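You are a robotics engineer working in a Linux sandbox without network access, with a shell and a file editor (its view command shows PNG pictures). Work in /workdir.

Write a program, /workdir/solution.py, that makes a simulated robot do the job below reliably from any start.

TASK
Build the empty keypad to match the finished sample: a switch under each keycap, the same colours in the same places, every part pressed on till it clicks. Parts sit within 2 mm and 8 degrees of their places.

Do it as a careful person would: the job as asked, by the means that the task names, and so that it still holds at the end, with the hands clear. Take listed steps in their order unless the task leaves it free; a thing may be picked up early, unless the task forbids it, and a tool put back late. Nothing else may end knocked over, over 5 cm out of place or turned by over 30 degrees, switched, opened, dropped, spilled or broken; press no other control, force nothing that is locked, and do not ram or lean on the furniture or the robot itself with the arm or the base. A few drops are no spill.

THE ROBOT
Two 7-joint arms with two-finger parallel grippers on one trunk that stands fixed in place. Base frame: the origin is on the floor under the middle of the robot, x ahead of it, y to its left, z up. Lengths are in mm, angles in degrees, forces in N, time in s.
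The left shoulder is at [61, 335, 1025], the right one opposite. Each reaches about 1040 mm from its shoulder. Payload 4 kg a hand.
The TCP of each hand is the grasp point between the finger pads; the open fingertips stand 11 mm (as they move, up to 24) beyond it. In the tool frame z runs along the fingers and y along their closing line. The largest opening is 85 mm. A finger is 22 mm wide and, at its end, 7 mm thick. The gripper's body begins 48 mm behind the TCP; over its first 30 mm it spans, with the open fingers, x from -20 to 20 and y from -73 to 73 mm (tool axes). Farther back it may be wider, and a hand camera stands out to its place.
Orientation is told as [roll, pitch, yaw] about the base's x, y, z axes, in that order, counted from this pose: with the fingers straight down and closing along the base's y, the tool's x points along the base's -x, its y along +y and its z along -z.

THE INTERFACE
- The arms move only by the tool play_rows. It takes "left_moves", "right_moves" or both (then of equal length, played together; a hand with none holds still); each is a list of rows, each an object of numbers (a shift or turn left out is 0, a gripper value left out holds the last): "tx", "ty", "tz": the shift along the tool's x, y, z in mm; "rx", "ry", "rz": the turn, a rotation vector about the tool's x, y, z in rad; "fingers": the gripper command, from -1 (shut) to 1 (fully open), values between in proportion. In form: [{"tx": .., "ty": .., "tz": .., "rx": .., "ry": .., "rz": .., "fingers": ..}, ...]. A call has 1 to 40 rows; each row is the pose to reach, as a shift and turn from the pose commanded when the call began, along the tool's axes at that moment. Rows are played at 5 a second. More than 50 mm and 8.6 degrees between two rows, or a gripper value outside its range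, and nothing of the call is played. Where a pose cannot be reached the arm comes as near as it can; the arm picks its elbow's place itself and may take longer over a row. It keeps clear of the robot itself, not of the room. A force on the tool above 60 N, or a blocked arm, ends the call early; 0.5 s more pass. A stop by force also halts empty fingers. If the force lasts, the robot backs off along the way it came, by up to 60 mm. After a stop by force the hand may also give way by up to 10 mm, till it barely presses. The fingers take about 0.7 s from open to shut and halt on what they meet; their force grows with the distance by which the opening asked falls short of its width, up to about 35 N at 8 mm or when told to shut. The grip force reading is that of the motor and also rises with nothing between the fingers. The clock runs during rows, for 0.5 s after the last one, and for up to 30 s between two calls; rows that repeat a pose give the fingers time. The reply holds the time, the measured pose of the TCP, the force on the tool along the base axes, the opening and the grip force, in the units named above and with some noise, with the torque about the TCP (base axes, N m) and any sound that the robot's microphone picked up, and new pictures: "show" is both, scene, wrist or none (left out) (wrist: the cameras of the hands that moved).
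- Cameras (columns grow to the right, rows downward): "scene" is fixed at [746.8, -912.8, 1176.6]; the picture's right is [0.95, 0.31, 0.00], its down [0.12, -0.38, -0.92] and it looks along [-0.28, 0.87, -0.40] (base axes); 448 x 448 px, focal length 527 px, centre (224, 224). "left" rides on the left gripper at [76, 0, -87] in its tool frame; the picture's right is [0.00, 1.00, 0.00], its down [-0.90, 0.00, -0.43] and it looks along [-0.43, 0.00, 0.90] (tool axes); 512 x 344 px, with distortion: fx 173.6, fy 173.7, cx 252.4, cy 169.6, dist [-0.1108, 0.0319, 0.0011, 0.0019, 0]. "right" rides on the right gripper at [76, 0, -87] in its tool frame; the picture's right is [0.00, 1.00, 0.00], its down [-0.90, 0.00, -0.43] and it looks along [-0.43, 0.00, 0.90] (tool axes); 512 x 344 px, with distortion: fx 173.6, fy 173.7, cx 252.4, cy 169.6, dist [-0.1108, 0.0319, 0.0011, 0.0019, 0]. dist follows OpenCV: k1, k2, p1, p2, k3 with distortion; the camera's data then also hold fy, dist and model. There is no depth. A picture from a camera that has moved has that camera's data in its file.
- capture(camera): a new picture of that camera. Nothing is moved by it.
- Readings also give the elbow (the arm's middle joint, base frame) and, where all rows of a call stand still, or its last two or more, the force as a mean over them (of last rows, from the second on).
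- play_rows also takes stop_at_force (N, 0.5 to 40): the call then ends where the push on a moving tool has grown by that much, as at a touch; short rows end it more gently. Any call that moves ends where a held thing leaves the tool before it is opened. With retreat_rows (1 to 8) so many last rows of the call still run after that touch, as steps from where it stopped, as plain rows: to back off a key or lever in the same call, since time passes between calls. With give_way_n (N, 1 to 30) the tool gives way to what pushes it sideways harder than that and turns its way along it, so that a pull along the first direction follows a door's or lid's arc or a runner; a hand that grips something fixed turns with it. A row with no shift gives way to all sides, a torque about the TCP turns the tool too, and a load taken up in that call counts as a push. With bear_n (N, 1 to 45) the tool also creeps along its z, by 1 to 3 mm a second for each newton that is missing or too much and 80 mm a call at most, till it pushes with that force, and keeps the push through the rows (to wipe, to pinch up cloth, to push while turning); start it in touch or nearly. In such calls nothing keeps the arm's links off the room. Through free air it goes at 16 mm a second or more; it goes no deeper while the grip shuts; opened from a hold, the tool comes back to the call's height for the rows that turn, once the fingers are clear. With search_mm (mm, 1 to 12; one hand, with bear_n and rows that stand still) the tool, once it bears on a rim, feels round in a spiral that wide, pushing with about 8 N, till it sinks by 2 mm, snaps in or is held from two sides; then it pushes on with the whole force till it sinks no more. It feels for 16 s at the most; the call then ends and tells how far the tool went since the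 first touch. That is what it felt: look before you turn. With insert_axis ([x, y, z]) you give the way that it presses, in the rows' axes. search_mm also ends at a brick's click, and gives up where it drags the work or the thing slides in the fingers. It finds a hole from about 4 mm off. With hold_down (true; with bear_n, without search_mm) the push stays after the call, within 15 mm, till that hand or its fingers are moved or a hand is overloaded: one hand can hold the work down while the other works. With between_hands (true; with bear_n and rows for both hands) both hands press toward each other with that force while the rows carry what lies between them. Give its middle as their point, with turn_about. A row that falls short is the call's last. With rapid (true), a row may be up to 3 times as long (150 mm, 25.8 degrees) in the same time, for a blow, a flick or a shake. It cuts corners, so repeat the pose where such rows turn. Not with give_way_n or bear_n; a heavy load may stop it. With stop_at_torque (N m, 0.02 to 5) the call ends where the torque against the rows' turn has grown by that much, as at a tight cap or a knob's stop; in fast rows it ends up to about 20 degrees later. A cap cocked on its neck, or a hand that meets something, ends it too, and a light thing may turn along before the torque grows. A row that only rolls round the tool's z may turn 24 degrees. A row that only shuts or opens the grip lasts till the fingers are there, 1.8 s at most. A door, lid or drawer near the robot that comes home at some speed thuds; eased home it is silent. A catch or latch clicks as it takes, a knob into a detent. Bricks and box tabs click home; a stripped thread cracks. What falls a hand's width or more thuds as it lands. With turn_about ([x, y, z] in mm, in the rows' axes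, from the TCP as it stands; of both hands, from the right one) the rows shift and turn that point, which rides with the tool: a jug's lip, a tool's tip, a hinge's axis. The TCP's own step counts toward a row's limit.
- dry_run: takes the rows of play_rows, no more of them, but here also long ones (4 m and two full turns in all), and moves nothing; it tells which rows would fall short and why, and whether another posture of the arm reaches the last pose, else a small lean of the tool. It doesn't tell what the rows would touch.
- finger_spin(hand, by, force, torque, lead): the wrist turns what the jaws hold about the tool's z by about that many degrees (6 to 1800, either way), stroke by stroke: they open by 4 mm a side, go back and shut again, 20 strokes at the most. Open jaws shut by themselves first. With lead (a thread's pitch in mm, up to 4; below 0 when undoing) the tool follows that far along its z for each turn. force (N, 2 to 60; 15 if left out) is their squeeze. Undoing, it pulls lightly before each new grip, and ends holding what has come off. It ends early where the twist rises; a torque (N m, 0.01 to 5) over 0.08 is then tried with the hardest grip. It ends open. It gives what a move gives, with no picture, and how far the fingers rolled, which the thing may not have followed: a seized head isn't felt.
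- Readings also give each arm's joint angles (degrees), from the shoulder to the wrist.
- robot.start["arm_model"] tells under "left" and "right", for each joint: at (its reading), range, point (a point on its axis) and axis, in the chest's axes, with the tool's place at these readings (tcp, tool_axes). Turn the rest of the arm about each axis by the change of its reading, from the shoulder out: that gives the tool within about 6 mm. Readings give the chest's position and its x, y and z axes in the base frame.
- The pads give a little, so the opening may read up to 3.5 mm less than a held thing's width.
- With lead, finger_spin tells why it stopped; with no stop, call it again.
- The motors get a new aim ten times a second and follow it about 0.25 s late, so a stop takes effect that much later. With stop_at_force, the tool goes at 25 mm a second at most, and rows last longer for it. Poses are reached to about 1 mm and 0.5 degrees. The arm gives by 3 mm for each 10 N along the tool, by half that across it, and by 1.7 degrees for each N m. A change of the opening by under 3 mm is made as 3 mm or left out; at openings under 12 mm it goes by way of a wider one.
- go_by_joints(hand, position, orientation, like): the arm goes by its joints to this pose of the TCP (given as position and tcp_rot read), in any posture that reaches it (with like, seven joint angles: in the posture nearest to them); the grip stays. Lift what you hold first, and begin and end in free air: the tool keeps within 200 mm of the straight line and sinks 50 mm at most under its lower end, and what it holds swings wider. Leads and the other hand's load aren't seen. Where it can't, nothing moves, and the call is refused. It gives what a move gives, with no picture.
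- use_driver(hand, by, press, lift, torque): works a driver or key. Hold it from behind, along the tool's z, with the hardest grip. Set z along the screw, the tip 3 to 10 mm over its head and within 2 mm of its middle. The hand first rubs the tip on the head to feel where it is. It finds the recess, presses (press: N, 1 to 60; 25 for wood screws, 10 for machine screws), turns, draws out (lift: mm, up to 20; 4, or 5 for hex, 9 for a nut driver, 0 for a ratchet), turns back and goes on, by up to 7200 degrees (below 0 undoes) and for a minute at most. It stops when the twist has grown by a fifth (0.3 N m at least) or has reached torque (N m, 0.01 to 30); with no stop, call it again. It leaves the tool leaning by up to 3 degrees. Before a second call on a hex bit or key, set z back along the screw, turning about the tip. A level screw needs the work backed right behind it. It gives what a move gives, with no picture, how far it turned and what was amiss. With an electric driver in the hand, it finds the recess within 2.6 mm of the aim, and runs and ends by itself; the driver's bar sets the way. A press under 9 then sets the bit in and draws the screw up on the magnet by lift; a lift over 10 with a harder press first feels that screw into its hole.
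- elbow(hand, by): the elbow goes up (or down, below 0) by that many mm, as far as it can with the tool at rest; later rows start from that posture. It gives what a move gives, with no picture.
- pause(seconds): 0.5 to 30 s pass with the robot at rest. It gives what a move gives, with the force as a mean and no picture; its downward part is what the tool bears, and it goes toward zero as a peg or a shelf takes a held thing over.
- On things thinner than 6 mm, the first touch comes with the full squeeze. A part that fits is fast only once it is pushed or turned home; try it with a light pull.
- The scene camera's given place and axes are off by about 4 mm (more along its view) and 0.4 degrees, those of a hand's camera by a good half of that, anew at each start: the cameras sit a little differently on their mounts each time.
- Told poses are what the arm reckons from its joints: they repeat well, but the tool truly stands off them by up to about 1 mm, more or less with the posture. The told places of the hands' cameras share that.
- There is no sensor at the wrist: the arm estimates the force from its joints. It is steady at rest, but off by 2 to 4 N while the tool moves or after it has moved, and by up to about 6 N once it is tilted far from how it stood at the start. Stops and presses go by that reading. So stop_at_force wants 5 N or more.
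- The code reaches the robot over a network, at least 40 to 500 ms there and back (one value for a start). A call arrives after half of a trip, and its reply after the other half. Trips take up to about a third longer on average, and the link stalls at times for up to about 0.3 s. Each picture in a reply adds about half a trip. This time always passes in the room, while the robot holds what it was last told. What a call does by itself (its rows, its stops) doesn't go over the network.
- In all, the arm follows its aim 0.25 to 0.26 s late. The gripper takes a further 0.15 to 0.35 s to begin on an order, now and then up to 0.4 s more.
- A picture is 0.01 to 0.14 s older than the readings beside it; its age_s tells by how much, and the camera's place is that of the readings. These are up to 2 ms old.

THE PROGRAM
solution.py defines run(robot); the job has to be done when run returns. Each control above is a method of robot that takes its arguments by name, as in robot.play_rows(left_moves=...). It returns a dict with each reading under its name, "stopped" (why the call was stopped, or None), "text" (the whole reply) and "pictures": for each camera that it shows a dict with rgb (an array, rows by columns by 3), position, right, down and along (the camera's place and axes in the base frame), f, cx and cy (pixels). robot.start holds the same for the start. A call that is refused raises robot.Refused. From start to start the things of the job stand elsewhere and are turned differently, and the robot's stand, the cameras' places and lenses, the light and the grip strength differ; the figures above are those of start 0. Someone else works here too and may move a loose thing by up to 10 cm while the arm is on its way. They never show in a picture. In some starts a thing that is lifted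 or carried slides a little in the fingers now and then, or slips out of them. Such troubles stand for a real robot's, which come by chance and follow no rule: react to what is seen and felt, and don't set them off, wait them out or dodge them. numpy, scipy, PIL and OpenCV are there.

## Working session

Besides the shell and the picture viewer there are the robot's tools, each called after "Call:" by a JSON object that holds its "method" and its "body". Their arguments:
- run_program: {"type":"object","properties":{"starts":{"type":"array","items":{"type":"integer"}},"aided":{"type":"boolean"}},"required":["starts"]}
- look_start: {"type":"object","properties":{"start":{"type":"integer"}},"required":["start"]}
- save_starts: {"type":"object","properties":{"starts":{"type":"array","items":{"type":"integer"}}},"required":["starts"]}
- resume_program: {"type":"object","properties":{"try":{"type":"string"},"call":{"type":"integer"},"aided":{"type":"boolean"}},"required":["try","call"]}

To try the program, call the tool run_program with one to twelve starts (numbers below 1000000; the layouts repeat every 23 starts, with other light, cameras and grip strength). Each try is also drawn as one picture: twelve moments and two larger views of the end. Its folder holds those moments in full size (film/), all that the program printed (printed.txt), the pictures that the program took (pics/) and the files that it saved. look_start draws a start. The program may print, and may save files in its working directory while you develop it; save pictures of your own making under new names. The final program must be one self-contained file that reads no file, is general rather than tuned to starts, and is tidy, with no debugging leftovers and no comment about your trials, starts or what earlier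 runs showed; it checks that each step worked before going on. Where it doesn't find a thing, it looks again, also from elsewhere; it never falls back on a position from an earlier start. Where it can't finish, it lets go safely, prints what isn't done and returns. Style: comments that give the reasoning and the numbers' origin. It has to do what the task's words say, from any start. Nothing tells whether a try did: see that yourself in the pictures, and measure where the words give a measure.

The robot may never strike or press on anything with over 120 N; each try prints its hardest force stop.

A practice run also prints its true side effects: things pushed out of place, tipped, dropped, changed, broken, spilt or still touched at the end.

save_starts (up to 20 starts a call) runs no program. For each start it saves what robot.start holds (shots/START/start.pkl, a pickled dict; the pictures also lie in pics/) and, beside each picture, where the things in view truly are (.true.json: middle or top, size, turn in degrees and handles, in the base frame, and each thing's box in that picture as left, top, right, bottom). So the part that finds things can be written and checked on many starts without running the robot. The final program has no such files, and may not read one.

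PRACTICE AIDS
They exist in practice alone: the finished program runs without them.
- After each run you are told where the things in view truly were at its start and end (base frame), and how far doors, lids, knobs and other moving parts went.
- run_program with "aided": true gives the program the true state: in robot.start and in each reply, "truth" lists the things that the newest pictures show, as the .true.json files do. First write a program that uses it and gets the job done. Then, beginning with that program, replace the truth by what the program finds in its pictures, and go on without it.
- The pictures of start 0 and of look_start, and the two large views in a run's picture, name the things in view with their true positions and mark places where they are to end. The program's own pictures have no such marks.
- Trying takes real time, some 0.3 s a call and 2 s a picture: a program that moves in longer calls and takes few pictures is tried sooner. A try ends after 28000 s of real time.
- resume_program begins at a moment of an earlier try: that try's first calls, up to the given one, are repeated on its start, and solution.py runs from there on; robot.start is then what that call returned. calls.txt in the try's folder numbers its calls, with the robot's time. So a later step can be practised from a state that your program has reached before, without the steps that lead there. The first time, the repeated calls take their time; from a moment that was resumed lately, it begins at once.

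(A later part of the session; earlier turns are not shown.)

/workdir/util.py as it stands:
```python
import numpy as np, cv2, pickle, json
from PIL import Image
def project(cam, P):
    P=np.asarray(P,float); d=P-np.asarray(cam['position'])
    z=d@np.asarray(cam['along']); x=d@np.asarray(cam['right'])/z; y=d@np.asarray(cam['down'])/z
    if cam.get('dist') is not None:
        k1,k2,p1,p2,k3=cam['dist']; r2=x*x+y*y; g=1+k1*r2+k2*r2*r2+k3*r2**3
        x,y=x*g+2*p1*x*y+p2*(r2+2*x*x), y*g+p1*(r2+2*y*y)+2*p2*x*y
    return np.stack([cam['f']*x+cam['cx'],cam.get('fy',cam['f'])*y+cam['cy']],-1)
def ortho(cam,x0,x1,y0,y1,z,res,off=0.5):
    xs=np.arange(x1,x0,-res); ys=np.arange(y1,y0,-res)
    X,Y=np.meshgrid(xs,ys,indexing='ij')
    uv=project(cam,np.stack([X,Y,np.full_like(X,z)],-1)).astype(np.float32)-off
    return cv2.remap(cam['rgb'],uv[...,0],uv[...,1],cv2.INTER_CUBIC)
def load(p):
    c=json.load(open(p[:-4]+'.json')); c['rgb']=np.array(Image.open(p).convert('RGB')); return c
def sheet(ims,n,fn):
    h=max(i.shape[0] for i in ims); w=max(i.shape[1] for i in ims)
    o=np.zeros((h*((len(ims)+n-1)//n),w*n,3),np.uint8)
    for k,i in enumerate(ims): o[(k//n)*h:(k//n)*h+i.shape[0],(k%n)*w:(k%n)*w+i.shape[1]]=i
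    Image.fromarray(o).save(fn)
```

```bash
cd /workdir; cat src/a_geom.py src/b_fit.py
```

```text
"""Builds the empty keypad to match the finished sample.

The hand cameras picture the bench and are calibrated on the empty keypad's sockets. Parts are found
by fitting their shapes, and matched to the sample's places by colour. Each one is looked at before it
is gripped and again in the fingers, set on its place and pressed until it is heard to click: first the
switches, then the knobs and the keycaps. Whatever goes wrong is a Setback, after which the hands are
emptied and the bench is looked at anew.

Lengths are in mm, angles in degrees, forces in N; places are in the base frame unless said otherwise.
"""
import cv2
import numpy as np
from scipy.optimize import least_squares, linear_sum_assignment
from scipy.spatial.transform import Rotation

UP = np.array([0.0, 0.0, 1.0])
FINGERS_DOWN = np.diag([-1.0, 1.0, -1.0])       # tool axes at roll = pitch = yaw = 0


def turn(yaw):
    """Rotation about the vertical."""
    c, s = np.cos(np.radians(yaw)), np.sin(np.radians(yaw))
    return np.array([[c, -s, 0], [s, c, 0], [0, 0, 1.0]])


def spin(vector):
    """Rotation by a rotation vector given in degrees."""
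    return cv2.Rodrigues(np.radians(np.asarray(vector, float)))[0]


def heading(azimuth):
    return turn(azimuth)[:, 0]


def spin_of(rotation):
    return np.degrees(Rotation.from_matrix(rotation).as_rotvec())


def wrap(angle, period=360):
    return (angle + period / 2) % period - period / 2


def leaning(azimuth, lean):
    """Tool axes with the fingers leaning out along the azimuth and the camera on top."""
    c, s = np.cos(np.radians(lean)), np.sin(np.radians(lean))
    return turn(azimuth) @ np.array([[c, 0, s], [0, -1, 0], [s, 0, -c]])


def fingertip(width):
    """How far the tips stand beyond the TCP: 11 mm when open, 23.5 mm when shut (57 mm links)."""
    return 23.5 - 57 + np.sqrt(57 ** 2 - (width / 2 - 6) ** 2)


# The lowest corner of the leaning pads (22 mm wide), midway between them. Parts are gripped
# there, so all targets of the hand are given for this point.
NIB = np.array([-11.0, 0.0, 23.5])


def gripper_blocks(width):
    """The gripper as convex blocks of 8 corners each, in the tool frame."""
    h, tip = width / 2, fingertip(width)

    def block(near, far):
        # near, far: (z, half size in x, inner y, outer y) of the block's two end faces
        return [[sx * x, y, z] for z, x, y0, y1 in (near, far) for sx in (-1, 1) for y in (y0, y1)]

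    side = np.array([
        block((tip, 11, h, h + 7), (tip - 38, 11, h, h + 7)),                       # pad
        block((tip - 15, 9, h + 6, h + 15), (tip - 46, 14, h + 3, h + 23)),         # its carrier
        block((tip - 41, 19.5, h + 3, h + 21), (-82, 19.5, 5, 24)),                 # inner link
        block((tip - 49, 11, h + 20, h + 42), (-78, 20, 45, 73))], float)           # outer link
    body = np.array([block((-56, 20, -22, 22), (-78, 38, -40, 40)),
                     block((-78, 38, -40, 40), (-200, 46, -46, 46))], float)
    return np.concatenate([side, side * [1, -1, 1], body])


class View:
    """A hand camera's picture, with the pose of the tool that took it."""

    def __init__(self, picture, tool_at, tool_axes, width, mount_error):
        self.rgb = np.asarray(picture["rgb"], np.float32)
        self.tool_at, self.tool_axes, self.width = tool_at, tool_axes, width
        self.focal = np.array([picture["f"], picture.get("fy", picture["f"])])
        self.centre = np.array([picture["cx"], picture["cy"]]) - 0.5   # pixel i spans i to i + 1
        self.dist = np.array(picture.get("dist", np.zeros(5)), float)
        self.told_at = np.array(picture["position"], float)
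        self.told_axes = Rotation.from_matrix(np.column_stack(
            [picture["right"], picture["down"], picture["along"]])).as_matrix()
        self.correct(mount_error)
        self._clear = None
        logs = np.log(self.rgb[::4, ::4] + 12).reshape(-1, 3)
        warmth = logs[:, 0] - logs[:, 2]
        self.wood = np.median(logs[(warmth > 0.2) & (warmth < 0.9)], 0)

    def tint(self, colours):
        """Log colour over that of the bench's wood, which takes out exposure and colour cast."""
        return np.log(colours + 12) - self.wood

    def correct(self, mount_error):
        """Apply the mount's error: shift (mm) and turn (degrees) in the camera's own axes."""
        self.at = self.told_at + self.told_axes @ mount_error[:3]
        self.axes = self.told_axes @ spin(mount_error[3:])

    def project(self, points):
        q = (np.asarray(points, float) - self.at) @ self.axes
        depth = np.maximum(q[..., 2], 1e-3)
        x, y = q[..., 0] / depth, q[..., 1] / depth
        k1, k2, p1, p2, k3 = self.dist
        r2 = np.minimum(x * x + y * y, 9)       # the lens model holds only inside the picture
        g = 1 + r2 * (k1 + r2 * (k2 + r2 * k3))
        return np.stack([x * g + 2 * p1 * x * y + p2 * (r2 + 2 * x * x),
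                         y * g + p1 * (r2 + 2 * y * y) + 2 * p2 * x * y], -1) * self.focal + self.centre

    def on_level(self, pixels, z):
        """The points at height z that these pixels show."""
        lens = np.array([[self.focal[0], 0, self.centre[0]], [0, self.focal[1], self.centre[1]], [0, 0, 1]])
        flat = cv2.undistortPointsIter(np.asarray(pixels, float).reshape(-1, 1, 2), lens, self.dist, None, None,
                                       (cv2.TERM_CRITERIA_COUNT, 30, 0))[:, 0]
        rays = np.column_stack([flat, np.ones(len(flat))]) @ self.axes.T
        return (self.at + rays * ((z - self.at[2]) / rays[:, 2:])).reshape(*pixels.shape[:-1], 3)

    def sample(self, image, points):
        """An image of this view at a grid of points; NaN where they are hidden or seen too flatly."""
        offset = self.at - points
        steep = np.hypot(offset[..., 0], offset[..., 1]) < 1.2 * offset[..., 2]     # up to 50 degrees' slant
        flat = np.full((*steep.shape, 2), -9, np.float32)
        flat[steep] = self.project(points[steep])
        values = cv2.remap(image, flat, None, cv2.INTER_LINEAR, borderMode=cv2.BORDER_REPLICATE)
        clear = cv2.erode(np.uint8(self.clear()), np.ones((7, 7), np.uint8))
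        values[cv2.remap(clear, flat, None, cv2.INTER_NEAREST) == 0] = np.nan
        return values

    def slant(self, point):
        """Angle between the vertical and the line of sight to a point."""
        offset = self.at - point
        return np.degrees(np.arctan2(np.hypot(*offset[:2]), offset[2]))

    def from_tool(self, points):
        return self.tool_at + np.asarray(points) @ self.tool_axes.T

    def clear(self):
        """Mask of the pixels that the gripper doesn't cover."""
        if self._clear is None:
            covered = np.zeros(self.rgb.shape[:2], np.uint8)
            share = np.linspace(0, 1, 5)[:, None, None]
            for block in gripper_blocks(self.width)[:-1]:
                # In short slices, as the lens bends long edges.
                rings = self.project(self.from_tool(block[:4] + share * (block[4:] - block[:4])))
                for a, b in zip(rings, rings[1:]):
                    hull = cv2.convexHull(np.round(np.vstack([a, b]).clip(-2000, 2000)).astype(np.int32))
                    cv2.fillConvexPoly(covered, hull, 1)
            if self.width < 25:                 # a part between the fingers
                cv2.circle(covered, np.round(self.project(self.from_tool(NIB))).astype(int).tolist(), 17, 1, -1)
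            covered[275:] = 1                   # the palm fills the picture's lower edge
            self._clear = cv2.dilate(covered, np.ones((3, 3), np.uint8)) == 0
        return self._clear


# ---------------------------------------------------------------------------- the parts

def ring(width, z, sides=4):
    """Corners of a square, or of a polygon that stands for a circle."""
    angles = (np.arange(sides) + 0.5) * 2 * np.pi / sides
    radius = width / np.sqrt(2) if sides == 4 else width / 2 * 1.01
    return np.column_stack([radius * np.cos(angles), radius * np.sin(angles), np.full(sides, float(z))])


# Each kind is a pile of convex solids, each a list of rings (width, height over the foot).
# The sizes were measured in calibrated close-ups and with the fingers.
SOLIDS = {
    "switch": [[ring(13.6, 0), ring(13.6, 5)],          # black base that enters the socket
               [ring(15.2, 5), ring(14.8, 11)],         # white housing
               [ring(6.8, 11), ring(6.8, 11.2)],        # red slider
               [ring(2.6, 11.2), ring(2.6, 15.3)]],     # stem
    "cap": [[ring(18, 0), ring(17.6, 3), ring(15, 11)]],
    "knob": [[ring(20, 0, 16), ring(20, 17, 16)]],
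}
HOLES = {"switch": [], "cap": [[ring(4, -0.1), ring(4, 0)]], "knob": [[ring(5.5, -0.1), ring(5.5, 0)]]}   # from below
MIDDLE = {"switch": 5.5, "cap": 5.5, "knob": 8.5}       # height of the body's middle
# The tilts at which a part can rest, from its shape: upright, on its side, and on its head.
TILTS = {"switch": (0, 90, 145), "cap": (0, 104, 180), "knob": (0, 90, 180)}
SOCKET_WIDTH, SOCKET_DEPTH = 14.7, 5.0
SEAT = {"socket": 0.0, "switch": -5.0, "cap": 7.0, "knob": 2.0}     # a fitted part's foot over the plate
TABLE = 750.0                                           # the bench's height
PLATE_Z = TABLE + 18                                    # top of the empty keypad
SAMPLE_Z = PLATE_Z + 6                                  # of the sample, which stands on a card
SAMPLE_TOP = SAMPLE_Z + 18                              # of the sample's caps
GREY = np.array([-0.2, 0, 0.45])                        # tint of white and grey things
BLUR = 0.8                                              # px; a mean of the cameras' sharpness

# Places on a keypad, from the middle of its keys: two rows 42 mm apart, keys every 25 mm,
# and the knobs' shafts at the end towards -y.
KEYS = np.array([[x, y, 0] for y in (37.5, 12.5, -12.5, -37.5) for x in (21.0, -21.0)])
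SHAFTS = np.array([[21.0, -70.0, 0], [-21.0, -70.0, 0]])
PLACES = np.vstack([KEYS, SHAFTS])
FINISHED = ["cap"] * len(KEYS) + ["knob"] * len(SHAFTS)
PLATE = np.array([[-44.5, -91.5], [44.5, 58.5]])
CARD = np.array([[-75, -97], [50, 64]])


# ---------------------------------------------------------------------------- fitting shapes
# A shape is drawn face by face into a patch of the picture. The faces' colours are solved for,
# so light and shade don't matter, and the pose is the one that leaves the least unexplained.

def coverage(polygons, pixels):
    """Share of each (blurred) pixel inside each convex polygon; none for one that faces away."""
    edges = np.concatenate([polygons[:, 1:], polygons[:, :1]], 1) - polygons
    facing = (polygons[..., 0] * edges[..., 1] - polygons[..., 1] * edges[..., 0]).sum(1) < 0     # runs clockwise
    normals = edges[facing, :, ::-1] * [1, -1] / (np.hypot(*edges[facing].T).T[..., None] + 1e-9)
    inside = normals @ pixels.T - (normals * polygons[facing]).sum(2, keepdims=True)
    if polygons.shape[1] != 4:
        inside = inside.min(1, keepdims=True)
    sides = np.tanh(np.float32(inside * (0.85 / BLUR)))         # close to a Gaussian edge, from -1 to 1
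    shares = np.zeros((len(polygons), len(pixels)))
    if polygons.shape[1] == 4:
        shares[facing] = np.maximum(sides[:, 0] + sides[:, 2], 0) * np.maximum(sides[:, 1] + sides[:, 3], 0) / 4
    else:
        shares[facing] = (sides[:, 0] + 1) / 2
    return shares


def draw_solids(view, solids, pixels, in_front=0):
    """Per solid (rings in the base frame): what is seen of each of its faces.

    Nearer solids hide farther ones, and the first in_front of them hide all others."""
    unhidden = np.ones(len(pixels))
    drawn = [None] * len(solids)
    for k in sorted(range(len(solids)),
                    key=lambda k: (k >= in_front) * np.linalg.norm(solids[k].mean((0, 1)) - view.at)):
        flat = view.project(solids[k])
        after = np.concatenate([flat[:, 1:], flat[:, :1]], 1)
        walls = np.stack([flat[:-1], after[:-1], after[1:], flat[1:]], 2).reshape(-1, 4, 2)
        faces = np.vstack([coverage(np.array([flat[0][::-1], flat[-1]]), pixels), coverage(walls, pixels)])
        faces /= np.maximum(faces.sum(0), 1)
        drawn[k] = faces * unhidden
        unhidden = unhidden * (1 - faces.sum(0))
    return drawn


def resting(kind, tilt):
    """A part's solids with its top tilted towards +x; the origin is on the ground under its middle."""
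    solids = [(np.array(rings) - MIDDLE[kind] * UP) @ spin([0, tilt, 0]).T
              for rings in SOLIDS[kind] + (HOLES[kind] if tilt else [])]
    return [solid - min(other[..., 2].min() for other in solids) * UP for solid in solids]


SHAPES = {(kind, tilt): resting(kind, tilt) for kind in SOLIDS for tilt in TILTS[kind]}


def place_solids(kind, tilt, foot, axes):
    return [solid @ axes.T + foot for solid in SHAPES[kind, tilt]]


def corners(solids):
    return np.vstack([solid.reshape(-1, 3) for solid in solids])


def draw_part(view, kind, tilt, foot, axes, pixels):
    if kind != "socket":
        return draw_solids(view, place_solids(kind, tilt, foot, axes), pixels)
    rims = np.array([ring(SOCKET_WIDTH, 0), ring(SOCKET_WIDTH, -SOCKET_DEPTH)]) @ axes.T + foot
    mouth, floor = coverage(view.project(rims), pixels)
    floor = np.minimum(mouth, floor)
    return [np.array([floor, mouth - floor])]


class Patch:
    """The pixels round some points of the room that the gripper leaves clear."""

    def __init__(self, view, points, margin, masked=True):
        flat = view.project(points).reshape(-1, 2).clip(-100, 700)
        mask = np.zeros(np.add(view.rgb.shape[:2], 40), np.uint8)
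        cv2.fillConvexPoly(mask, cv2.convexHull(np.round(flat + 20).astype(np.int32)), 1)
        mask = cv2.dilate(mask, cv2.getStructuringElement(cv2.MORPH_ELLIPSE, (2 * margin + 1,) * 2))
        rows, columns = np.nonzero(mask[20:-20, 20:-20] & (view.clear() if masked else True))
        self.seen = len(rows) / max(mask.sum(), 1)
        self.pixels = np.column_stack([columns, rows]).astype(float)
        self.rgb = view.rgb[rows, columns].astype(float)
        if len(rows) > 30:
            # Shadows and highlights change brightness, not hue, so brightness counts for less.
            grey = self.rgb.mean(0) / np.linalg.norm(self.rgb.mean(0))
            self.colours = self.rgb - 0.7 * np.outer(self.rgb @ grey, grey)
            u, v = ((self.pixels - self.pixels.mean(0)) / self.pixels.std(0).max()).T
            self.ground = np.array([np.ones_like(u), u, v, u * u, u * v, v * v])

    def unexplained(self, drawn):
        """Residual after the best colours: one per solid, with a shade per face and a slope."""
        free = [self.ground[:3]] + [faces.sum(0, keepdims=True) for faces in drawn]
        body = max(free[1:], key=np.sum, default=self.ground[:1] * 0)
        tied = [self.ground[3:] * 0.05, body * self.ground[1:3] * 0.3] + drawn
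        tied += [faces[:2].sum(0) * self.ground[1:] for faces in drawn if len(faces) > 16]   # a knob's highlight
        basis = np.vstack(free + tied)
        # Tying the faces to their solid's colour keeps a thin face from soaking up a shift.
        ties = np.full(len(basis), 2.0)
        ties[:2 + len(free)] = 0.02
        weights = np.linalg.solve(basis @ basis.T + np.diag(ties), basis @ self.colours)
        return np.r_[self.colours - basis.T @ weights, np.sqrt(ties)[:, None] * weights].ravel()

    def fit(self, draw, guess):
        """Best parameters for draw(parameters), and the share of the patch's contrast left over."""
        found = least_squares(lambda x: self.unexplained(draw(guess + x - 100)), np.full(len(guess), 100.0),
                              method="lm", diff_step=5e-4, xtol=2e-4, ftol=2e-3, max_nfev=40)
        return guess + found.x - 100, 2 * found.cost / (np.sum(self.unexplained([]) ** 2) + 1e-6)


class Sighting:
    """A resting part (or a socket) fitted in one picture.

    With its yaw given, the fit begins at the foot; else it searches some 7 mm round it."""

    def __init__(self, view, kind, foot, yaw=None, tilt=0):
        self.view, self.foot, self.yaw = view, np.array(foot, float), yaw
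        self.in_view, self.misfit = False, 1.0
        for attempt in range(3):
            searching = self.yaw is None
            if searching:
                patch = Patch(view, np.vstack([ring(22, 0, 16), ring(21, 14, 16)]) + self.foot, 4)
                yaws = range(0, 360, 30) if tilt % 180 else (0,) if kind == "knob" else (0, 30, 60)
                starts = [np.r_[self.foot[:2] + offset[:2], yaw] for offset in [0 * UP, *ring(7, 0, 6)] for yaw in yaws]
            else:
                outline = ring(SOCKET_WIDTH, 0) if kind == "socket" else corners(SHAPES[kind, tilt])
                patch = Patch(view, outline @ turn(self.yaw).T + self.foot, 3)
                starts = [np.r_[self.foot[:2], self.yaw]]
                if kind == "socket":            # begun too far out, its wall settles on the plate behind it
                    sight = view.at - self.foot
                    starts.append(starts[0] + np.r_[sight[:2] * SOCKET_DEPTH / sight[2], 0])
            if patch.seen < 0.75 or len(patch.pixels) <= 30:
                self.misfit = 1.0
                return

            def draw(x):
                return draw_part(view, kind, tilt, np.array([x[0], x[1], foot[2]]), turn(x[2]), patch.pixels)

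            starts.sort(key=lambda start: np.sum(patch.unexplained(draw(start)) ** 2))
            best, self.misfit = min((patch.fit(draw, start) for start in starts[:2]), key=lambda found: found[1])
            centred = not searching and np.linalg.norm(best[:2] - self.foot[:2]) < 1.5
            self.foot[:2], self.yaw, self.in_view = best[:2], best[2], True
            if centred or self.misfit > 0.7:    # else the patch is cut anew, closely round the part
                break
        if np.linalg.norm(self.foot - foot) > 12:
            self.misfit = 1.0
        self.patch, self.drawn = patch, draw(best)

    def tint(self, solid=0):
        """Median tint of one of the solids, counted from the foot; the hole comes last."""
        share = self.drawn[solid].sum(0)
        return self.view.tint(np.median(self.patch.rgb[share >= 0.85 * share.max()], 0))


def finger_solids(view, sideways):
    """The two pads, for drawing in front of a held part."""
    tip, h = fingertip(view.width), view.width / 2
    return [view.from_tool([[[x, y + sideways, z] for y, z in ((y1, tip), (y0, tip), (y0, tip - 38), (y1, tip - 38))]
                            for x in (-11, 11)]) for y0, y1 in ((h, h + 7), (-h - 7, -h))]


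def fit_held(view, kind, foot, axes):
    """Where a held part's foot is, searching level from the expected place; and the misfit."""
    across = view.tool_axes[:, 1]
    ahead = np.cross(UP, across)
    patch = Patch(view, corners(place_solids(kind, 0, foot, axes)) + ahead * [[[-3]], [[3]]], 3, masked=False)

    def draw(x):
        solids = place_solids(kind, 0, foot + x[0] * ahead + x[1] * across, axes)
        return draw_solids(view, finger_solids(view, x[1]) + solids, patch.pixels, in_front=2)

    found, misfit = min((patch.fit(draw, np.array([start, 0.0])) for start in (-2.5, 0, 2.5)), key=lambda f: f[1])
    return foot + found[0] * ahead + found[1] * across, misfit
```

```bash
cd /workdir; cat src/b_find.py src/z_dev.py
```

```text
# ---------------------------------------------------------------------------- finding things

CELL = 1.5                                      # mm per pixel of the maps of the bench
MAP_X, MAP_Y = np.arange(420, 930, CELL), np.arange(-620, 620, CELL)
MAP_GRID = np.stack(np.meshgrid(MAP_X, MAP_Y, indexing="ij"), -1)


def level(z):
    return np.dstack([MAP_GRID, np.full(MAP_GRID.shape[:2], z)])


def bench_map(views, z):
    """Top view at height z, as tints; NaN where nothing was seen.

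    The median over the views drops glare and the hand's shadow, which move with the camera."""
    layers = np.sort([view.sample(view.tint(view.rgb), level(z)) for view in views], 0)     # NaN sorts last
    count = np.isfinite(layers).sum(0, keepdims=True)
    middle = [np.take_along_axis(layers, np.maximum(k, 0), 0)[0] for k in ((count - 1) // 2, count // 2)]
    return (middle[0] + middle[1]) / 2


def tint_at(tints, point):
    """Median tint of a map within 4 mm of a point."""
    return np.nanmedian(tints[np.linalg.norm(MAP_GRID - point[:2], axis=2) < 4], 0)


def tint_gap(a, b):
    """How unlike two tints are. Hue counts most, as shade and glare change the brightness."""
    gap = np.asarray(a) - b
    brightness = gap.mean(-1)
    return np.hypot(np.linalg.norm(gap - brightness[..., None], axis=-1), 0.35 * brightness)


def blueness(tints):
    """0 for wood, about 0.5 for white or grey things, more for the blue-grey plates."""
    return tints[..., 2] - tints[..., 0]


def beyond(corners, pose, points):
    """How far points lie outside a rectangle that is given in a keypad's frame."""
    local = (points - pose[:2]) @ turn(pose[2])[:2, :2]
    return np.maximum(local - corners.max(0), corners.min(0) - local).max(-1)


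def find_keypads(views, built, last=None):
    """Rough poses (x, y, yaw) of the sample and of the keypad to build; None if not both are seen.

    With their last poses given, each is sought near its own, as they come to look alike."""
    plate_map, cap_map = bench_map(views, PLATE_Z + 2), bench_map(views, SAMPLE_TOP - 3)

    def ramp(values, low, high):
        return np.nan_to_num(np.clip((values - low) / (high - low), 0, 1)).astype(np.float32)

    plate = ramp(blueness(plate_map), 0.25, 0.6)
    looks = {None: ramp(plate_map[..., 1] - plate_map[..., 0], 0.35, 0.6),      # the green board in a socket
             "switch": ramp(plate_map[..., 0], -0.45, -0.1),                    # lighter than the plate
             "cap": ramp(np.ptp(cap_map - GREY, axis=2), 0.6, 1)}               # coloured
    reach = np.arange(-76, 77) * CELL
    grid = np.stack(np.meshgrid(reach, reach, indexing="ij"), -1)
    poses = []
    for k, kinds in enumerate((FINISHED[:len(KEYS)], built[:len(KEYS)])):
        own = np.ones(plate.shape, np.float32)
        for other in poses or (last or [])[1:]:
            own[beyond(PLATE, other, MAP_GRID) < 5] = 0
        barred = np.linalg.norm(MAP_GRID - last[k][:2], axis=2) > 130 if last else own == 0
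        best = (0.3, None)                      # a keypad scores 0.5 or more, other things under 0.3
        for yaw in np.arange(-180, 180, 3) if last is None else last[k][2] + np.arange(-45, 46, 3):
            outside = beyond(PLATE, np.array([0, 0, yaw]), grid)
            x, y = np.moveaxis(grid @ turn(yaw)[:2, :2], 2, 0)
            to_keys = np.array([np.maximum(np.abs(x - key[0]), np.abs(y - key[1])) for key in KEYS])
            between, border = (to_keys.min(0) > 11) & (outside < -2), (outside > 4) & (outside < 12)
            # The keys tell which keypad it is; the plate's outline tells where its knobs' end is.
            score = cv2.filter2D(plate * own, -1, np.float32(between / between.sum() - border / border.sum())) / 2
            for kind in set(kinds):
                keys = to_keys[[other == kind for other in kinds]].min(0) < 6
                contrast = np.float32(keys / keys.sum() - between / between.sum())
                score += cv2.filter2D(looks[kind] * own, -1, contrast) * kinds.count(kind) / len(KEYS)
            score[barred] = 0
            at = np.unravel_index(score.argmax(), score.shape)
            if score[at] > best[0]:
                best = (score[at], np.array([*MAP_GRID[at], yaw], float))
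        if best[1] is None:
            return None
        poses.append(best[1])
    return poses


def on_pad(pose, local, z=PLATE_Z):
    """A place on a keypad's plate, in the base frame."""
    return np.asarray(local) @ turn(pose[2]).T + [pose[0], pose[1], z]


def sight_keys(view, pose, built, z):
    """Fit whatever each key in view now shows. Gives {key: sighting}, good and bad."""
    sightings = {}
    for key, place in enumerate(on_pad(pose, KEYS, z)):
        kind = built[key] or "socket"
        if view.slant(place) < 48:
            sighting = Sighting(view, kind, place + SEAT[kind] * UP, pose[2])
            if sighting.in_view:
                sightings[key] = sighting
    return sightings


def locate_pad(view, pose, built, z=PLATE_Z, near=None, tolerance=1.2):
    """The keypad's pose from one picture, truest near a point; the keys that agree; those that don't."""
    for attempt in range(3):
        seen = sight_keys(view, pose, built, z)
        good = [key for key in seen if seen[key].misfit < 0.45]
        if len(good) < 2:
            return pose, {}, set(seen)
        feet = np.array([seen[key].foot for key in good])[:, :2]
        weights = 1 / np.hypot(1, np.linalg.norm(feet - (view.at if near is None else near)[:2], axis=1) / 45)

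        def misses(x):
            return on_pad(x, KEYS[good])[:, :2] - feet

        before = pose
        pose = least_squares(lambda x: np.r_[(misses(x) * weights[:, None]).ravel(), 0.05 * (x[2] - before[2])],
                             pose, loss="soft_l1", f_scale=0.2).x
        if np.linalg.norm(pose - before) < 1.5:     # else the fits began too far off: do them again
            break
    agreed = {key: seen[key] for key, miss in zip(good, misses(pose)) if np.linalg.norm(miss) < tolerance}
    return pose, agreed, set(seen) - set(agreed)


def explained(views, guess, built, z):
    """How many of a keypad's keys are found from this guess, each by its share of the views; and the pose."""
    nearest = sorted(views, key=lambda view: view.slant(on_pad(guess, [0, 0, 0], z)))[:4]
    found = [locate_pad(view, guess, built, z, tolerance=2.5) for view in nearest]
    votes = [[key in agreed for pose, agreed, others in found if key in [*agreed, *others]] for key in range(len(KEYS))]
    return sum(map(np.mean, filter(None, votes))), max(found, key=lambda one: len(one[1]))[0]


def confirm_pad(views, guesses, built, z):
    """A keypad's pose from the shapes of its keys; None if no guess leads to most of them.

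    The rows repeat, so a pose may be a whole key off; it then explains six of them at best."""
    tried = [(len(KEYS) / 2, None)]
    for guess in guesses:
        for shift in (0, -25, 25):
            count, pose = explained(views, np.r_[on_pad(guess, [0, shift, 0])[:2], guess[2]], built, z)
            if count > 6.9:
                return pose
            tried.append((count - 0.7 * bool(shift), pose))     # the guess has evidence of its own
            guess = guess if shift else pose
    return max(tried, key=lambda one: one[0])[1]


def calibrate(views, pose):
    """Mount errors of the hand cameras and the empty keypad's pose, from its sockets in all views.

    views: {hand: its views}. Gives None if a camera saw too few sockets."""
    errors = {hand: np.zeros(6) for hand in views}
    for attempt in range(2):                    # the second round finds sockets that the first missed
        marks = []
        for hand, own in views.items():
            for view in own:
                agreed = locate_pad(view, pose, [None] * len(KEYS))[1]
                if len(agreed) >= 4:
                    marks.append((hand, view, list(agreed), view.project([s.foot for s in agreed.values()])))

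        def misses(x):
            errors.update(zip(views, x[3:].reshape(-1, 6)))
            # Mounts are off by about 3 mm and 0.3 degrees; the fits by about 0.2 px.
            gaps = [x[3:] / np.tile([3, 3, 3, 0.3, 0.3, 0.3], len(views))]
            for hand, view, keys, pixels in marks:
                view.correct(errors[hand])
                gaps.append((view.project(on_pad(x, KEYS[keys])) - pixels).ravel() / 0.2)
            return np.concatenate(gaps)

        found = least_squares(misses, np.concatenate([pose, *errors.values()]), loss="soft_l1").x
        misses(found)
        pose = found[:3]
        for hand, own in views.items():
            for view in own:
                view.correct(errors[hand])
    if min(sum(mark[0] == hand for mark in marks) for hand in views) < 3:
        return None
    return pose, errors


def disc(radius):
    """A round mask for the maps; the radius in mm."""
    steps = np.arange(-int(radius / CELL), int(radius / CELL) + 1) * CELL
    return np.uint8(np.hypot(steps, steps[:, None]) <= radius)


def unlike_wood(tints):
    """From 0 for bare wood to 1; grain and glare stay under 0.6."""
    return np.clip(np.nan_to_num(tint_gap(tints, 0), nan=1) / 0.35, 0, 1).astype(np.float32)


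def disc_mean(image, radius):
    return cv2.filter2D(np.float32(image), -1, np.float32(disc(radius)) / disc(radius).sum())


def spots(tints, sample, pad):
    """Cells where a map shows a part-sized patch that is unlike the wood round it, the clearest first."""
    odd = unlike_wood(tints)
    keypads = (beyond(CARD, sample, MAP_GRID) < 3) | (beyond(PLATE, pad, MAP_GRID) < 3)
    odd[keypads] = 1
    score = disc_mean(cv2.morphologyEx(odd, cv2.MORPH_TOPHAT, disc(18)) * ~keypads, 8)      # without large things
    peaks = (score == cv2.dilate(score, disc(13))) & (score > 0.33)     # parts score over 0.5, glare under 0.25
    return sorted(zip(*np.nonzero(peaks)), key=lambda cell: -score[cell])


def room_map(tints, parts):
    """Each cell's distance from the bench's edge and from all that stands on it, but for these parts."""
    taken = cv2.morphologyEx(np.uint8(unlike_wood(tints) > 0.6), cv2.MORPH_OPEN, disc(3))
    for part in parts:
        taken[np.linalg.norm(MAP_GRID - part.foot[:2], axis=2) < 20] = 0
    return cv2.distanceTransform(1 - taken, cv2.DIST_L2, 5) * CELL


class Part:
    """A loose part; if it is tilted, its top points along its yaw."""

    def __init__(self, kind, foot, yaw=0.0, tilt=0, tint=GREY, misfit=0.0, places=()):
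        self.kind, self.foot, self.yaw, self.tilt, self.tint, self.misfit = kind, foot, yaw, tilt, tint, misfit
        self.places = places                    # where it may go

    def outline(self):
        return corners(place_solids(self.kind, self.tilt, self.foot, turn(self.yaw)))


def coloured_right(sightings, kind, tilt):
    """The fit is blind to colours, but a switch's solids fit any square thing and a hole any glint."""
    def step(solid, other):
        return np.mean([s.tint(solid) - s.tint(other) for s in sightings], 0)

    if kind == "switch" and tilt:
        return step(1, 0).mean() > 0.4          # the housing is brighter than the base
    if kind == "switch":
        return step(2, 1) @ [1, -1, 0] > 0.12   # the slider is redder than the housing
    return (kind, tilt) != ("knob", 180) or step(0, 1).mean() > 0.25


def fit_part(views, kind, tilt, foot):
    """A part of this kind and tilt, fitted in views that come steepest first; None if it doesn't fit."""
    lead = Sighting(views[0], kind, foot, tilt=tilt)
    if 0.2 < lead.misfit and len(views) > 1:
        lead = min(lead, Sighting(views[1], kind, foot, tilt=tilt), key=lambda s: s.misfit)
    if lead.misfit > 0.5:
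        return None
    # The two ends of a tipped part differ most in slanting views.
    seen = min(([Sighting(view, kind, lead.foot, lead.yaw + half, tilt) for view in views]
                for half in ((0, 180) if tilt % 180 else (0,))), key=lambda seen: sum(s.misfit for s in seen))
    seen = [s for s in seen[:3] if s.in_view and s.misfit < 1]
    if not seen or not coloured_right(seen, kind, tilt):
        return None
    weights = [np.cos(np.radians(s.view.slant(foot))) ** 3 for s in seen]
    feet = np.array([s.foot for s in seen])
    # Views agree on the place only if the shape's height is right.
    misfit = np.average([s.misfit for s in seen], weights=weights) + 0.03 * feet.std(0).sum()
    misfit += 0.1 * (len(views[:3]) - len(seen))
    if kind == "knob":                          # with its facets it has more freedom to fit other things
        misfit += 0.02 if tilt == 180 else 0.05
    return Part(kind, np.average(feet, 0, weights), min(seen, key=lambda s: s.misfit).yaw, tilt,
                np.median([s.tint() for s in seen], 0), misfit)


def identify(views, foot, shapes, limit, again=True):
    """The part of one of these shapes that rests near this place, or None."""
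    views = [view for view in sorted(views, key=lambda view: view.slant(foot))
             if view.slant(foot) < 55 and Patch(view, ring(22, 5) + foot, 4).seen > 0.9][:5]
    found = []
    for kind, tilt in sorted(shapes, key=lambda shape: shape[1] % 180):
        if not views or (tilt % 180 and any(part.misfit < 0.12 for part in found)):
            break
        found += filter(None, [fit_part(views if tilt % 180 else views[:3], kind, tilt, foot)])
    part = min(found, key=lambda part: part.misfit, default=None)
    if part and again and part.misfit > 0.2 and np.linalg.norm(part.foot - foot) > 3:
        return identify(views, part.foot, shapes, limit, again=False)
    return part if part and part.misfit + 0.1 * (len(views) == 1) < limit else None


def find_parts(views, cells, kinds, room):
    """The parts at these cells of the map, the best fits first; room is the first look's, or None.

    Upright parts leave a misfit of up to 0.28, a lying knob up to 0.43; other things 0.35 or more
    as an upright part, but less as a tipped one. So that is sought only where the bench was bare."""
    parts, tried = [], []
    for cell in cells:
        foot = level(TABLE)[cell]
        if all(np.linalg.norm(foot - other) > 10 for other in tried):
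            bare = room is not None and room[cell] > 6
            shapes = [(kind, tilt) for kind, tilt in SHAPES if kind in kinds and (bare or not tilt)]
            parts += filter(None, [identify(views, foot, shapes, 0.46 if bare else 0.34)])
            tried.append(foot)
    parts.sort(key=lambda part: part.misfit)
    return [part for k, part in enumerate(parts)
            if all(np.linalg.norm(part.foot - other.foot) > 10 for other in parts[:k])]


def change(then, now, moves, known):
    """Per pixel, from 0 to 1: whether it shows something new; NaN on the known outlines.

    then and now are views from one place; moves are the keypads' poses then and now."""
    points = now.on_level(np.indices(now.rgb.shape[1::-1]).T, PLATE_Z)
    gaps = []
    for before, after in moves:
        origins = on_pad(before, (points - on_pad(after, 0 * UP)) @ turn(after[2]))
        gaps.append(tint_gap(now.tint(now.rgb), then.sample(then.tint(then.rgb), origins)))
    mask = np.zeros(now.rgb.shape[:2], np.uint8)
    for outline in known:
        cv2.fillConvexPoly(mask, cv2.convexHull(np.int32(now.project(outline).clip(-999, 999).round())), 1)
    new = np.clip((np.min(gaps, 0) - 0.1) / 0.15, 0, 1)         # shadows make gaps of up to 0.2
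    return np.where(cv2.dilate(mask, np.ones((3, 3), np.uint8)), np.nan, new).astype(np.float32)


def find_stray(views, changes, keypads):
    """The middle of a new part-sized thing: the point that looks changed from all sides. Or None."""
    best = (0.3, None)                          # a part scores over 0.45, shadows under 0.2
    for z in TABLE + np.arange(6, 56, 3):
        layers = np.array([view.sample(image, level(z)) for view, image in zip(views, changes)])
        # The 1 discounts what only one view shows.
        score = disc_mean(np.nansum(layers, 0), 10) / (disc_mean(np.isfinite(layers).sum(0), 10) + 1)
        for pose, top in zip(keypads, (SAMPLE_Z, PLATE_Z)):
            score[(beyond(PLATE, pose, MAP_GRID) < 0) & (z < top + 4)] = 0
        cell = np.unravel_index(score.argmax(), score.shape)
        if score[cell] > best[0]:
            best = (score[cell], level(z)[cell])
    return best[1]


# ---- development only
import pickle, traceback, time as _time
np.set_printoptions(suppress=True, linewidth=220, precision=2)
LOG = []; OUT = open('exp.txt', 'w'); CALLS = [0]
def P(*x): print(*x, file=OUT, flush=True)
_print = print
def print(*x, **k):
    _print(*x, **k)
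    if 'file' not in k: _print('!!', *x, file=OUT, flush=True)
def hook(cls, name, before=None, after=None):
    f = getattr(cls, name) if cls else globals()[name]
    def g(*a, **k):
        if before: before(*a, **k)
        r = f(*a, **k)
        if after: after(r, *a, **k)
        return r
    if cls: setattr(cls, name, g)
    else: globals()[name] = g
def _noted(r, a, reply):
    a.reply = reply; CALLS[0] += 1
    h = [l for l in reply['text'].splitlines() if l.startswith('heard') or (l.startswith('stopped') and 'as much as was asked' not in l)]
    if h: P('      [call %d t=%.0f]' % (CALLS[0]-2, reply['time_s']), h, a.nib, a.width)
hook(Arm, 'note', after=_noted)
def _looked(v, a):
    import sys
    r = a.reply; tag = sys._getframe(2).f_code.co_name
    if tag == 'picture_bench': tag = sys._getframe(3).f_code.co_name
    LOG.append(dict(pic=r['pictures'][a.hand], width=a.width, hand=a.hand, tag=tag, truth=r.get('truth'), at=a.at, axes=a.axes, err=a.mount_error, built=list(JOB[0].built), pad=JOB[0].pad, call=CALLS[0]-2, held=JOB[0].held and JOB[0].held.part.kind, hang=JOB[0].held and JOB[0].held.hang, sample=JOB[0].sample))
hook(Arm, 'look', after=_looked)
JOB = [None]; SITE = [np.zeros(3)]
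hook(Job, '__init__', before=lambda j, r: JOB.__setitem__(0, j))
hook(Arm, 'take_posture', after=lambda r, a, nib, az, lean: nib is not a.rest_at and P('   REPOSE', a.hand, np.array(nib), az, lean, a.reply[a.hand + '_joint angles']))
def _surveyed(r, j, n):
    P('survey', n, 'pad', j.pad, 'sample', j.sample, 'err', [a.mount_error for a in j.arms], 'call', CALLS[0]-2)
    for k in ('switch', 'cap', 'knob'): P('  ', k, ' '.join('(%.0f,%.0f %s%.2f)' % (*p.foot[:2], 't%d ' % p.tilt if p.tilt else '', p.misfit) for p in j.parts if p.kind == k))
hook(Job, 'survey', after=_surveyed)
hook(Job, 'pick', before=lambda j, p, w: P('pick', p.kind, p.foot[:2], '%.0f t%d' % (p.yaw, p.tilt), w[1].hand, 'cost %.0f az %.0f lean %.0f open %.0f' % (w[0], *w[2:5]), 'call', CALLS[0]-2, 'pic', len(LOG)),
     after=lambda r, j, p, w: P('   picked', p.foot[:2], 'misfit %.2f' % FP[0].misfit, 'w', w[1].width, 'hang %.1f' % j.held.hang))
hook(Job, 'seek_stray', after=lambda r, j: (P('STRAY', r, 'pic', len(LOG)), LOG[-1].update(parts=[dict(vars(p)) for p in j.parts])))
hook(Job, 'grasp', before=lambda j, p, a, az, op, tolerance: tolerance > 5 and P('   rough', p.foot, a.hand, az, a.lean, op), after=lambda r, j, p, a, az, op, tolerance: tolerance > 5 and P('   got', a.width))
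FP = [None]
hook(None, 'fit_part', after=lambda r, *a: FP.__setitem__(0, r))
hook(Job, 'put_down', after=lambda r, j, *a, **k: P('   put down', j.parts[-1].foot, 'yaw', j.parts[-1].yaw, 'tilt', j.parts[-1].tilt))
hook(None, 'fit_held', after=lambda r, v, kind, foot, *a, **k: P('   held', (r[0]-foot), *['%.2f' % x for x in r[1:]]))
def _sited(r, j, a, place, az): SITE[0] = r; P('   place', place, 'pad', j.pad, LAST[0])
LAST = [None]
hook(None, 'locate_pad', after=lambda r, *a, **k: LAST.__setitem__(0, (len(r[1]), len(r[2]), '%.2f' % max([s.misfit for s in r[1].values()] + [0]))))
hook(Job, 'sight_place', after=_sited)
OFF = [np.zeros(3)]
hook(Job, 'sight_held', after=lambda r, *a, **k: OFF.__setitem__(0, r))
def _st(a): return '%s F%s' % (np.round(a.nib + (OFF[0] if JOB[0].held else 0) - SITE[0], 1), np.round(a.load(), 0))
hook(Arm, 'touch_down', after=lambda r, a, d: P('    touch', _st(a)))
hook(Arm, 'bear', after=lambda r, a, f, **k: P('     bear', f, _st(a)))
ROUNDS, PATIENCE = 30, 4
TIMES = {'look': [0, 0], 'move': [0, 0], 'sim': [0, 0]}
_play = Arm.play
def _timed(self, rows, **o):
    t = _time.time(); r = _play(self, rows, **o); e = TIMES['look' if 'show' in o else 'move']; e[0] += 1; e[1] += _time.time() - t
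    return r
Arm.play = _timed
T0 = _time.time()
hook(Job, 'next_step', before=lambda j: P('  time wall %.0f cpu %.0f sim %.0f' % (_time.time()-T0, _time.process_time(), max(a.reply['time_s'] for a in j.arms)), [(k, v[0], round(v[1])) for k, v in TIMES.items()]))
_run = run
def run(robot):
    try: _run(robot)
    except Exception: P(traceback.format_exc()); raise
    finally:
        for c in LOG: c['pic'] = {k: v for k, v in c['pic'].items()}
        pickle.dump(LOG, open('log.pkl', 'wb'))
```

```bash
cd /workdir; cat dev.py t11.py t12.py; ls runs | tail -30; cat brief.sh; cat x_drop.py
```

```text
import pickle, time, glob, sys, os, json
for f in ('a_geom','b_fit','b_find'): exec(open(f'/workdir/src/{f}.py').read())
from util import sheet
np.set_printoptions(suppress=True, linewidth=200, precision=2)
def loadv(d):
    L=pickle.load(open(d+'/log.pkl','rb')); out=[]
    for c in L:
        v=View(c['pic'],c['at'],c['axes'],c['width'],np.array(c.get('err',np.zeros(6)))); v.hand=c['hand']; v.tag=c['tag']; v.truth=c['truth']; v.rec=c; out.append(v)
    return out
def truth(V):
    T={}
    for v in V:
        t=v.truth or []
        for x in (t['things'] if isinstance(t,dict) else t): T[(x['name'],tuple(x['centre']))]=x
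    return list(T.values())
for f in ('c_arm','d_job'): exec(open(f'/workdir/src/{f}.py').read())
def tours(d):
    V=loadv('runs/'+d); err={v.hand:v.rec['err'] for v in V[20:]}
    for v in V: v.correct(err.get(v.hand,v.rec['err']))
    A=[v for v in V if v.tag in ('survey','seek_stray')]; return [A[k:k+12] for k in range(0,len(A),12)]
def fakejob(S0):
    j=Job.__new__(Job); j.built=[None]*10; j.refused=[]; j.failed=[]
    s,p=find_keypads(S0,j.built); j.sample=confirm_pad(S0,[s],['cap']*8,SAMPLE_Z); j.pad=confirm_pad(S0,[p],j.built,PLATE_Z)
    c=bench_map(S0,SAMPLE_TOP); j.wanted=[tint_at(c,q) for q in on_pad(j.sample,PLACES)]
    j.room=None; t=refind(j,S0); j.room=room_map(t,j.parts); j.first=(0,S0,(j.sample,j.pad),[p.outline() for p in j.parts]); return j
def refind(j,S):
    t=bench_map(S,TABLE+11); j.found=find_parts(S,spots(t,j.sample,j.pad),list(filter(j.needed,SOLIDS)),j.room)
    j.parts=[part for kind in SOLIDS for part in j.match([p for p in j.found if p.kind==kind],kind)]; return t
def show(j): return ' '.join('%s%s%d(%.0f,%.0f %.2f)'%('' if p in j.parts else '*',p.kind[0],p.tilt,*p.foot[:2],p.misfit) for p in j.found if p.misfit>0.17 or p.tilt or p not in j.parts)+' n=%d/%d'%(len(j.parts),len(j.missing()))
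def loadclean(run, first=0, last=10**9, width=85):
    """views of a run of the clean program, from its pictures"""
    c=pickle.load(open('/workdir/mount.pkl','rb')); out=[]
    for f in sorted(glob.glob('/workdir/runs/%s/pics/*t.json'%run),key=lambda f:int(os.path.basename(f).split('_')[0])):
        n=int(os.path.basename(f).split('_')[0])
        if n==0 or not first<=n<=last: continue
        p=json.load(open(f)); p['rgb']=cv2.imread(f[:-4]+'png')[...,::-1]
        A=Rotation.from_matrix(np.column_stack([p['right'],p['down'],p['along']])).as_matrix()@c[0].T
        v=View(p,np.array(p['position'])-A@c[1],A,width,np.zeros(6)); v.hand='left' if 'left' in os.path.basename(f) else 'right'; v.n=n; out.append(v)
    return out
def firstlook(run):
    V=loadclean(run,last=110)[:18]; S=V[:12]; s,p=find_keypads(S,[None]*10)
    pose,err=calibrate({h:[v for v in V if v.hand==h] for h in('left','right')},p)
    return S,err
from dev import *
out=[]
def collect(run,k,S,j):
    rec=dict(run=run,k=k,wood=[v.wood for v in S],parts=[],places=[],wanted=j.wanted)
    def tops(p):
        g=p+np.array([[[x,y,0] for x in (-3,-1,1,3)] for y in (-3,-1,1,3)],float); o=[]
        for v in sorted(S,key=lambda v:v.slant(p)):
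            c=v.sample(v.rgb,g)
            if np.isfinite(c).all(): o.append((v.slant(p),np.median(c.reshape(-1,3),0),v.wood))
        return o
    rec['places']=[tops(p) for p in on_pad(j.sample,PLACES,SAMPLE_TOP)]
    for p in j.parts:
        if p.kind!='switch' and not p.tilt:
            vs=[v for v in sorted(S,key=lambda v:v.slant(p.foot)) if v.slant(p.foot)<55 and Patch(v,ring(22,5)+p.foot,4).seen>0.9][:5]
            ss=[Sighting(v,p.kind,p.foot,p.yaw) for v in vs]
            rec['parts'].append(dict(kind=p.kind,foot=p.foot,place=p.places[0],tint=p.tint,tops=tops(p.foot+(11 if p.kind=='cap' else 17)*UP),fits=[(s.view.slant(p.foot),s.tint(),s.misfit) for s in ss if s.in_view]))
    out.append(rec)
for run in sys.argv[2:]:
    try:
        if os.path.exists('runs/%s/log.pkl'%run):
            L=pickle.load(open('runs/%s/log.pkl'%run,'rb')); err={c['hand']:c['err'] for c in L[20:]}
            S=[View(c['pic'],c['at'],c['axes'],c['width'],np.array(err.get(c['hand'],np.zeros(6)))) for c in L[:12]]; del L
        else: S,err=firstlook(run)
        collect(run,0,S,fakejob(S)); print(run,len(out[-1]['parts']),flush=True)
    except Exception as e: print(run,'ERR',repr(e),flush=True)
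    pickle.dump(out,open(sys.argv[1],'wb'))
from dev import *
R=pickle.load(open('c1.pkl','rb'))+pickle.load(open('c2.pkl','rb'))
for r in R:
    if r['run']=='026_start18':
        for p in r['parts']:
            if p['place'] in (1,5): p['place']=6-p['place']
def T(tops,lim=50): return np.array([np.log(c+12)-w for s,c,w in tops if s<lim] or [np.log(tops[0][1]+12)-tops[0][2]])
def chroma(t): g=t-GREY; return np.linalg.norm(g-g.mean(-1,keepdims=True),axis=-1)
stat={'median':lambda t:np.median(t,0),'darkest':lambda t:t[t.sum(1).argmin()],'min':lambda t:t.min(0),'dark2':lambda t:t[t.sum(1).argsort()[:2]].mean(0),'q25':lambda t:np.quantile(t,0.25,0),'vivid':lambda t:t[chroma(t).argmax()]}
def margins(gap):
    o=[];w=[];km=[]
    for r in R:
        for kind,pl,dst in (('cap',range(8),o),('knob',(8,9),km)):
            P=[p for p in r['parts'] if p['kind']==kind]; pl=list(pl)
            G=np.array([[gap(p,r,k) for k in pl] for p in P]); a=[pl.index(p['place']) for p in P]
            base=sum(G[i,k] for i,k in enumerate(a)); m=[]
            for i,k in enumerate(a):
                H=G.copy(); H[i,k]=9; x,c=linear_sum_assignment(H); m.append(H[x,c].sum()-base)
            dst.append(min(m)); w.append(max(G[i,k] for i,k in enumerate(a)))
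    return 'caps %s med %.2f knobs %.2f worstgap %.2f'%(np.sort(o)[:5].round(2),np.median(o),min(km),max(w))
if __name__=='__main__':
    print('now',margins(lambda p,r,k:tint_gap(p['tint'],r['wanted'][k])))
    for n,f in stat.items():
        print(n,'tops',margins(lambda p,r,k:tint_gap(f(T(p['tops'])),f(T(r['places'][k])))))
        print(n,'fit3',margins(lambda p,r,k:tint_gap(f(np.array([x[1] for x in p['fits'][:3]])),f(T(r['places'][k])))))
    print('pairs',margins(lambda p,r,k:tint_gap(T(p['tops'])[:,None],T(r['places'][k])).min()))
    def hue(t):
        lin=(np.exp(t+np.log([200,170,120]))-12).clip(1)**2.2/np.array([200,170,120])**2.2/np.exp(GREY*2.2); lin=lin/lin.max()
        return lin
017_start7
017_start8
017_start9
018_start23
018_start26
019_start23
019_start26
020_start24
020_start25
020_start28
020_start33
021_start25
021_start27
021_start28
021_start29
022_start25
023_start25
024_start48
024_start49
025_start12
025_start13
025_start14
025_start15
025_start16
026_start17
026_start18
026_start19
026_start20
026_start21
026_start22
grep -v "bear\|touch\|time wall\|held \[\|   place \|snap" runs/$1/exp.txt | sed 's/err.*call/call/; s/ sample.*call/ call/; s/the commanded pose.*//' | awk '/^   (switch|cap|knob)/{o=""; n=split($0,a,"[()]"); for(i=2;i<=n;i+=2){split(a[i],b," "); m=b[length(b)]; if(a[i]~/ t/||m>0.27) o=o" ("a[i]")"}; printf " |%s %d%s", substr($1,1,1), n/2, o; if($1=="knob") print ""; next} /^pick .* t0 /{last=$0; next} /picked/{next} /^survey/{printf "%s",$0; next} /^!!/{if($0~/has been|test drop/){next}; if(last!="")print last} {last=""; print}' | cut -c1-170

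# experiment: let go of parts over the keypads, to try the recovery
DROP_AT = [3, 7, 9, 12, 16]
_install = Job.install
def install(job, place):
    n = 18 - len(job.missing())
    if n in DROP_AT:
        DROP_AT.remove(n)
        rng = np.random.default_rng(int(abs(job.first[2][0][1]) * 1000) + n)
        arm = job.held.arm; az = wrap(job.pad[2] + job.approach(arm, place))
        for k in range(200):
            pose = job.sample if rng.random() < 0.2 else job.pad
            t = on_pad(pose, [rng.uniform(-45, 35), rng.uniform(-85, 55), 0]); t[2] = TRAVEL_Z
            lean = rng.choice([15, 30, 45, 60]); d = heading(rng.uniform(0, 360))
            if arm.reaches(t, az, lean) and arm.reaches(t - 25 * d, az, lean) and arm.reaches(t + 25 * d, az, lean): break
        arm.travel(t - 15 * d, az, lean)
        P('DROP', job.held.part.kind, t, 'lean', lean, 'call', CALLS[0] - 2)
        arm.move(t + 15 * d, width=40, step=15)
        job.held = None
        raise Setback('test drop')
    _install(job, place)
Job.install = install
```

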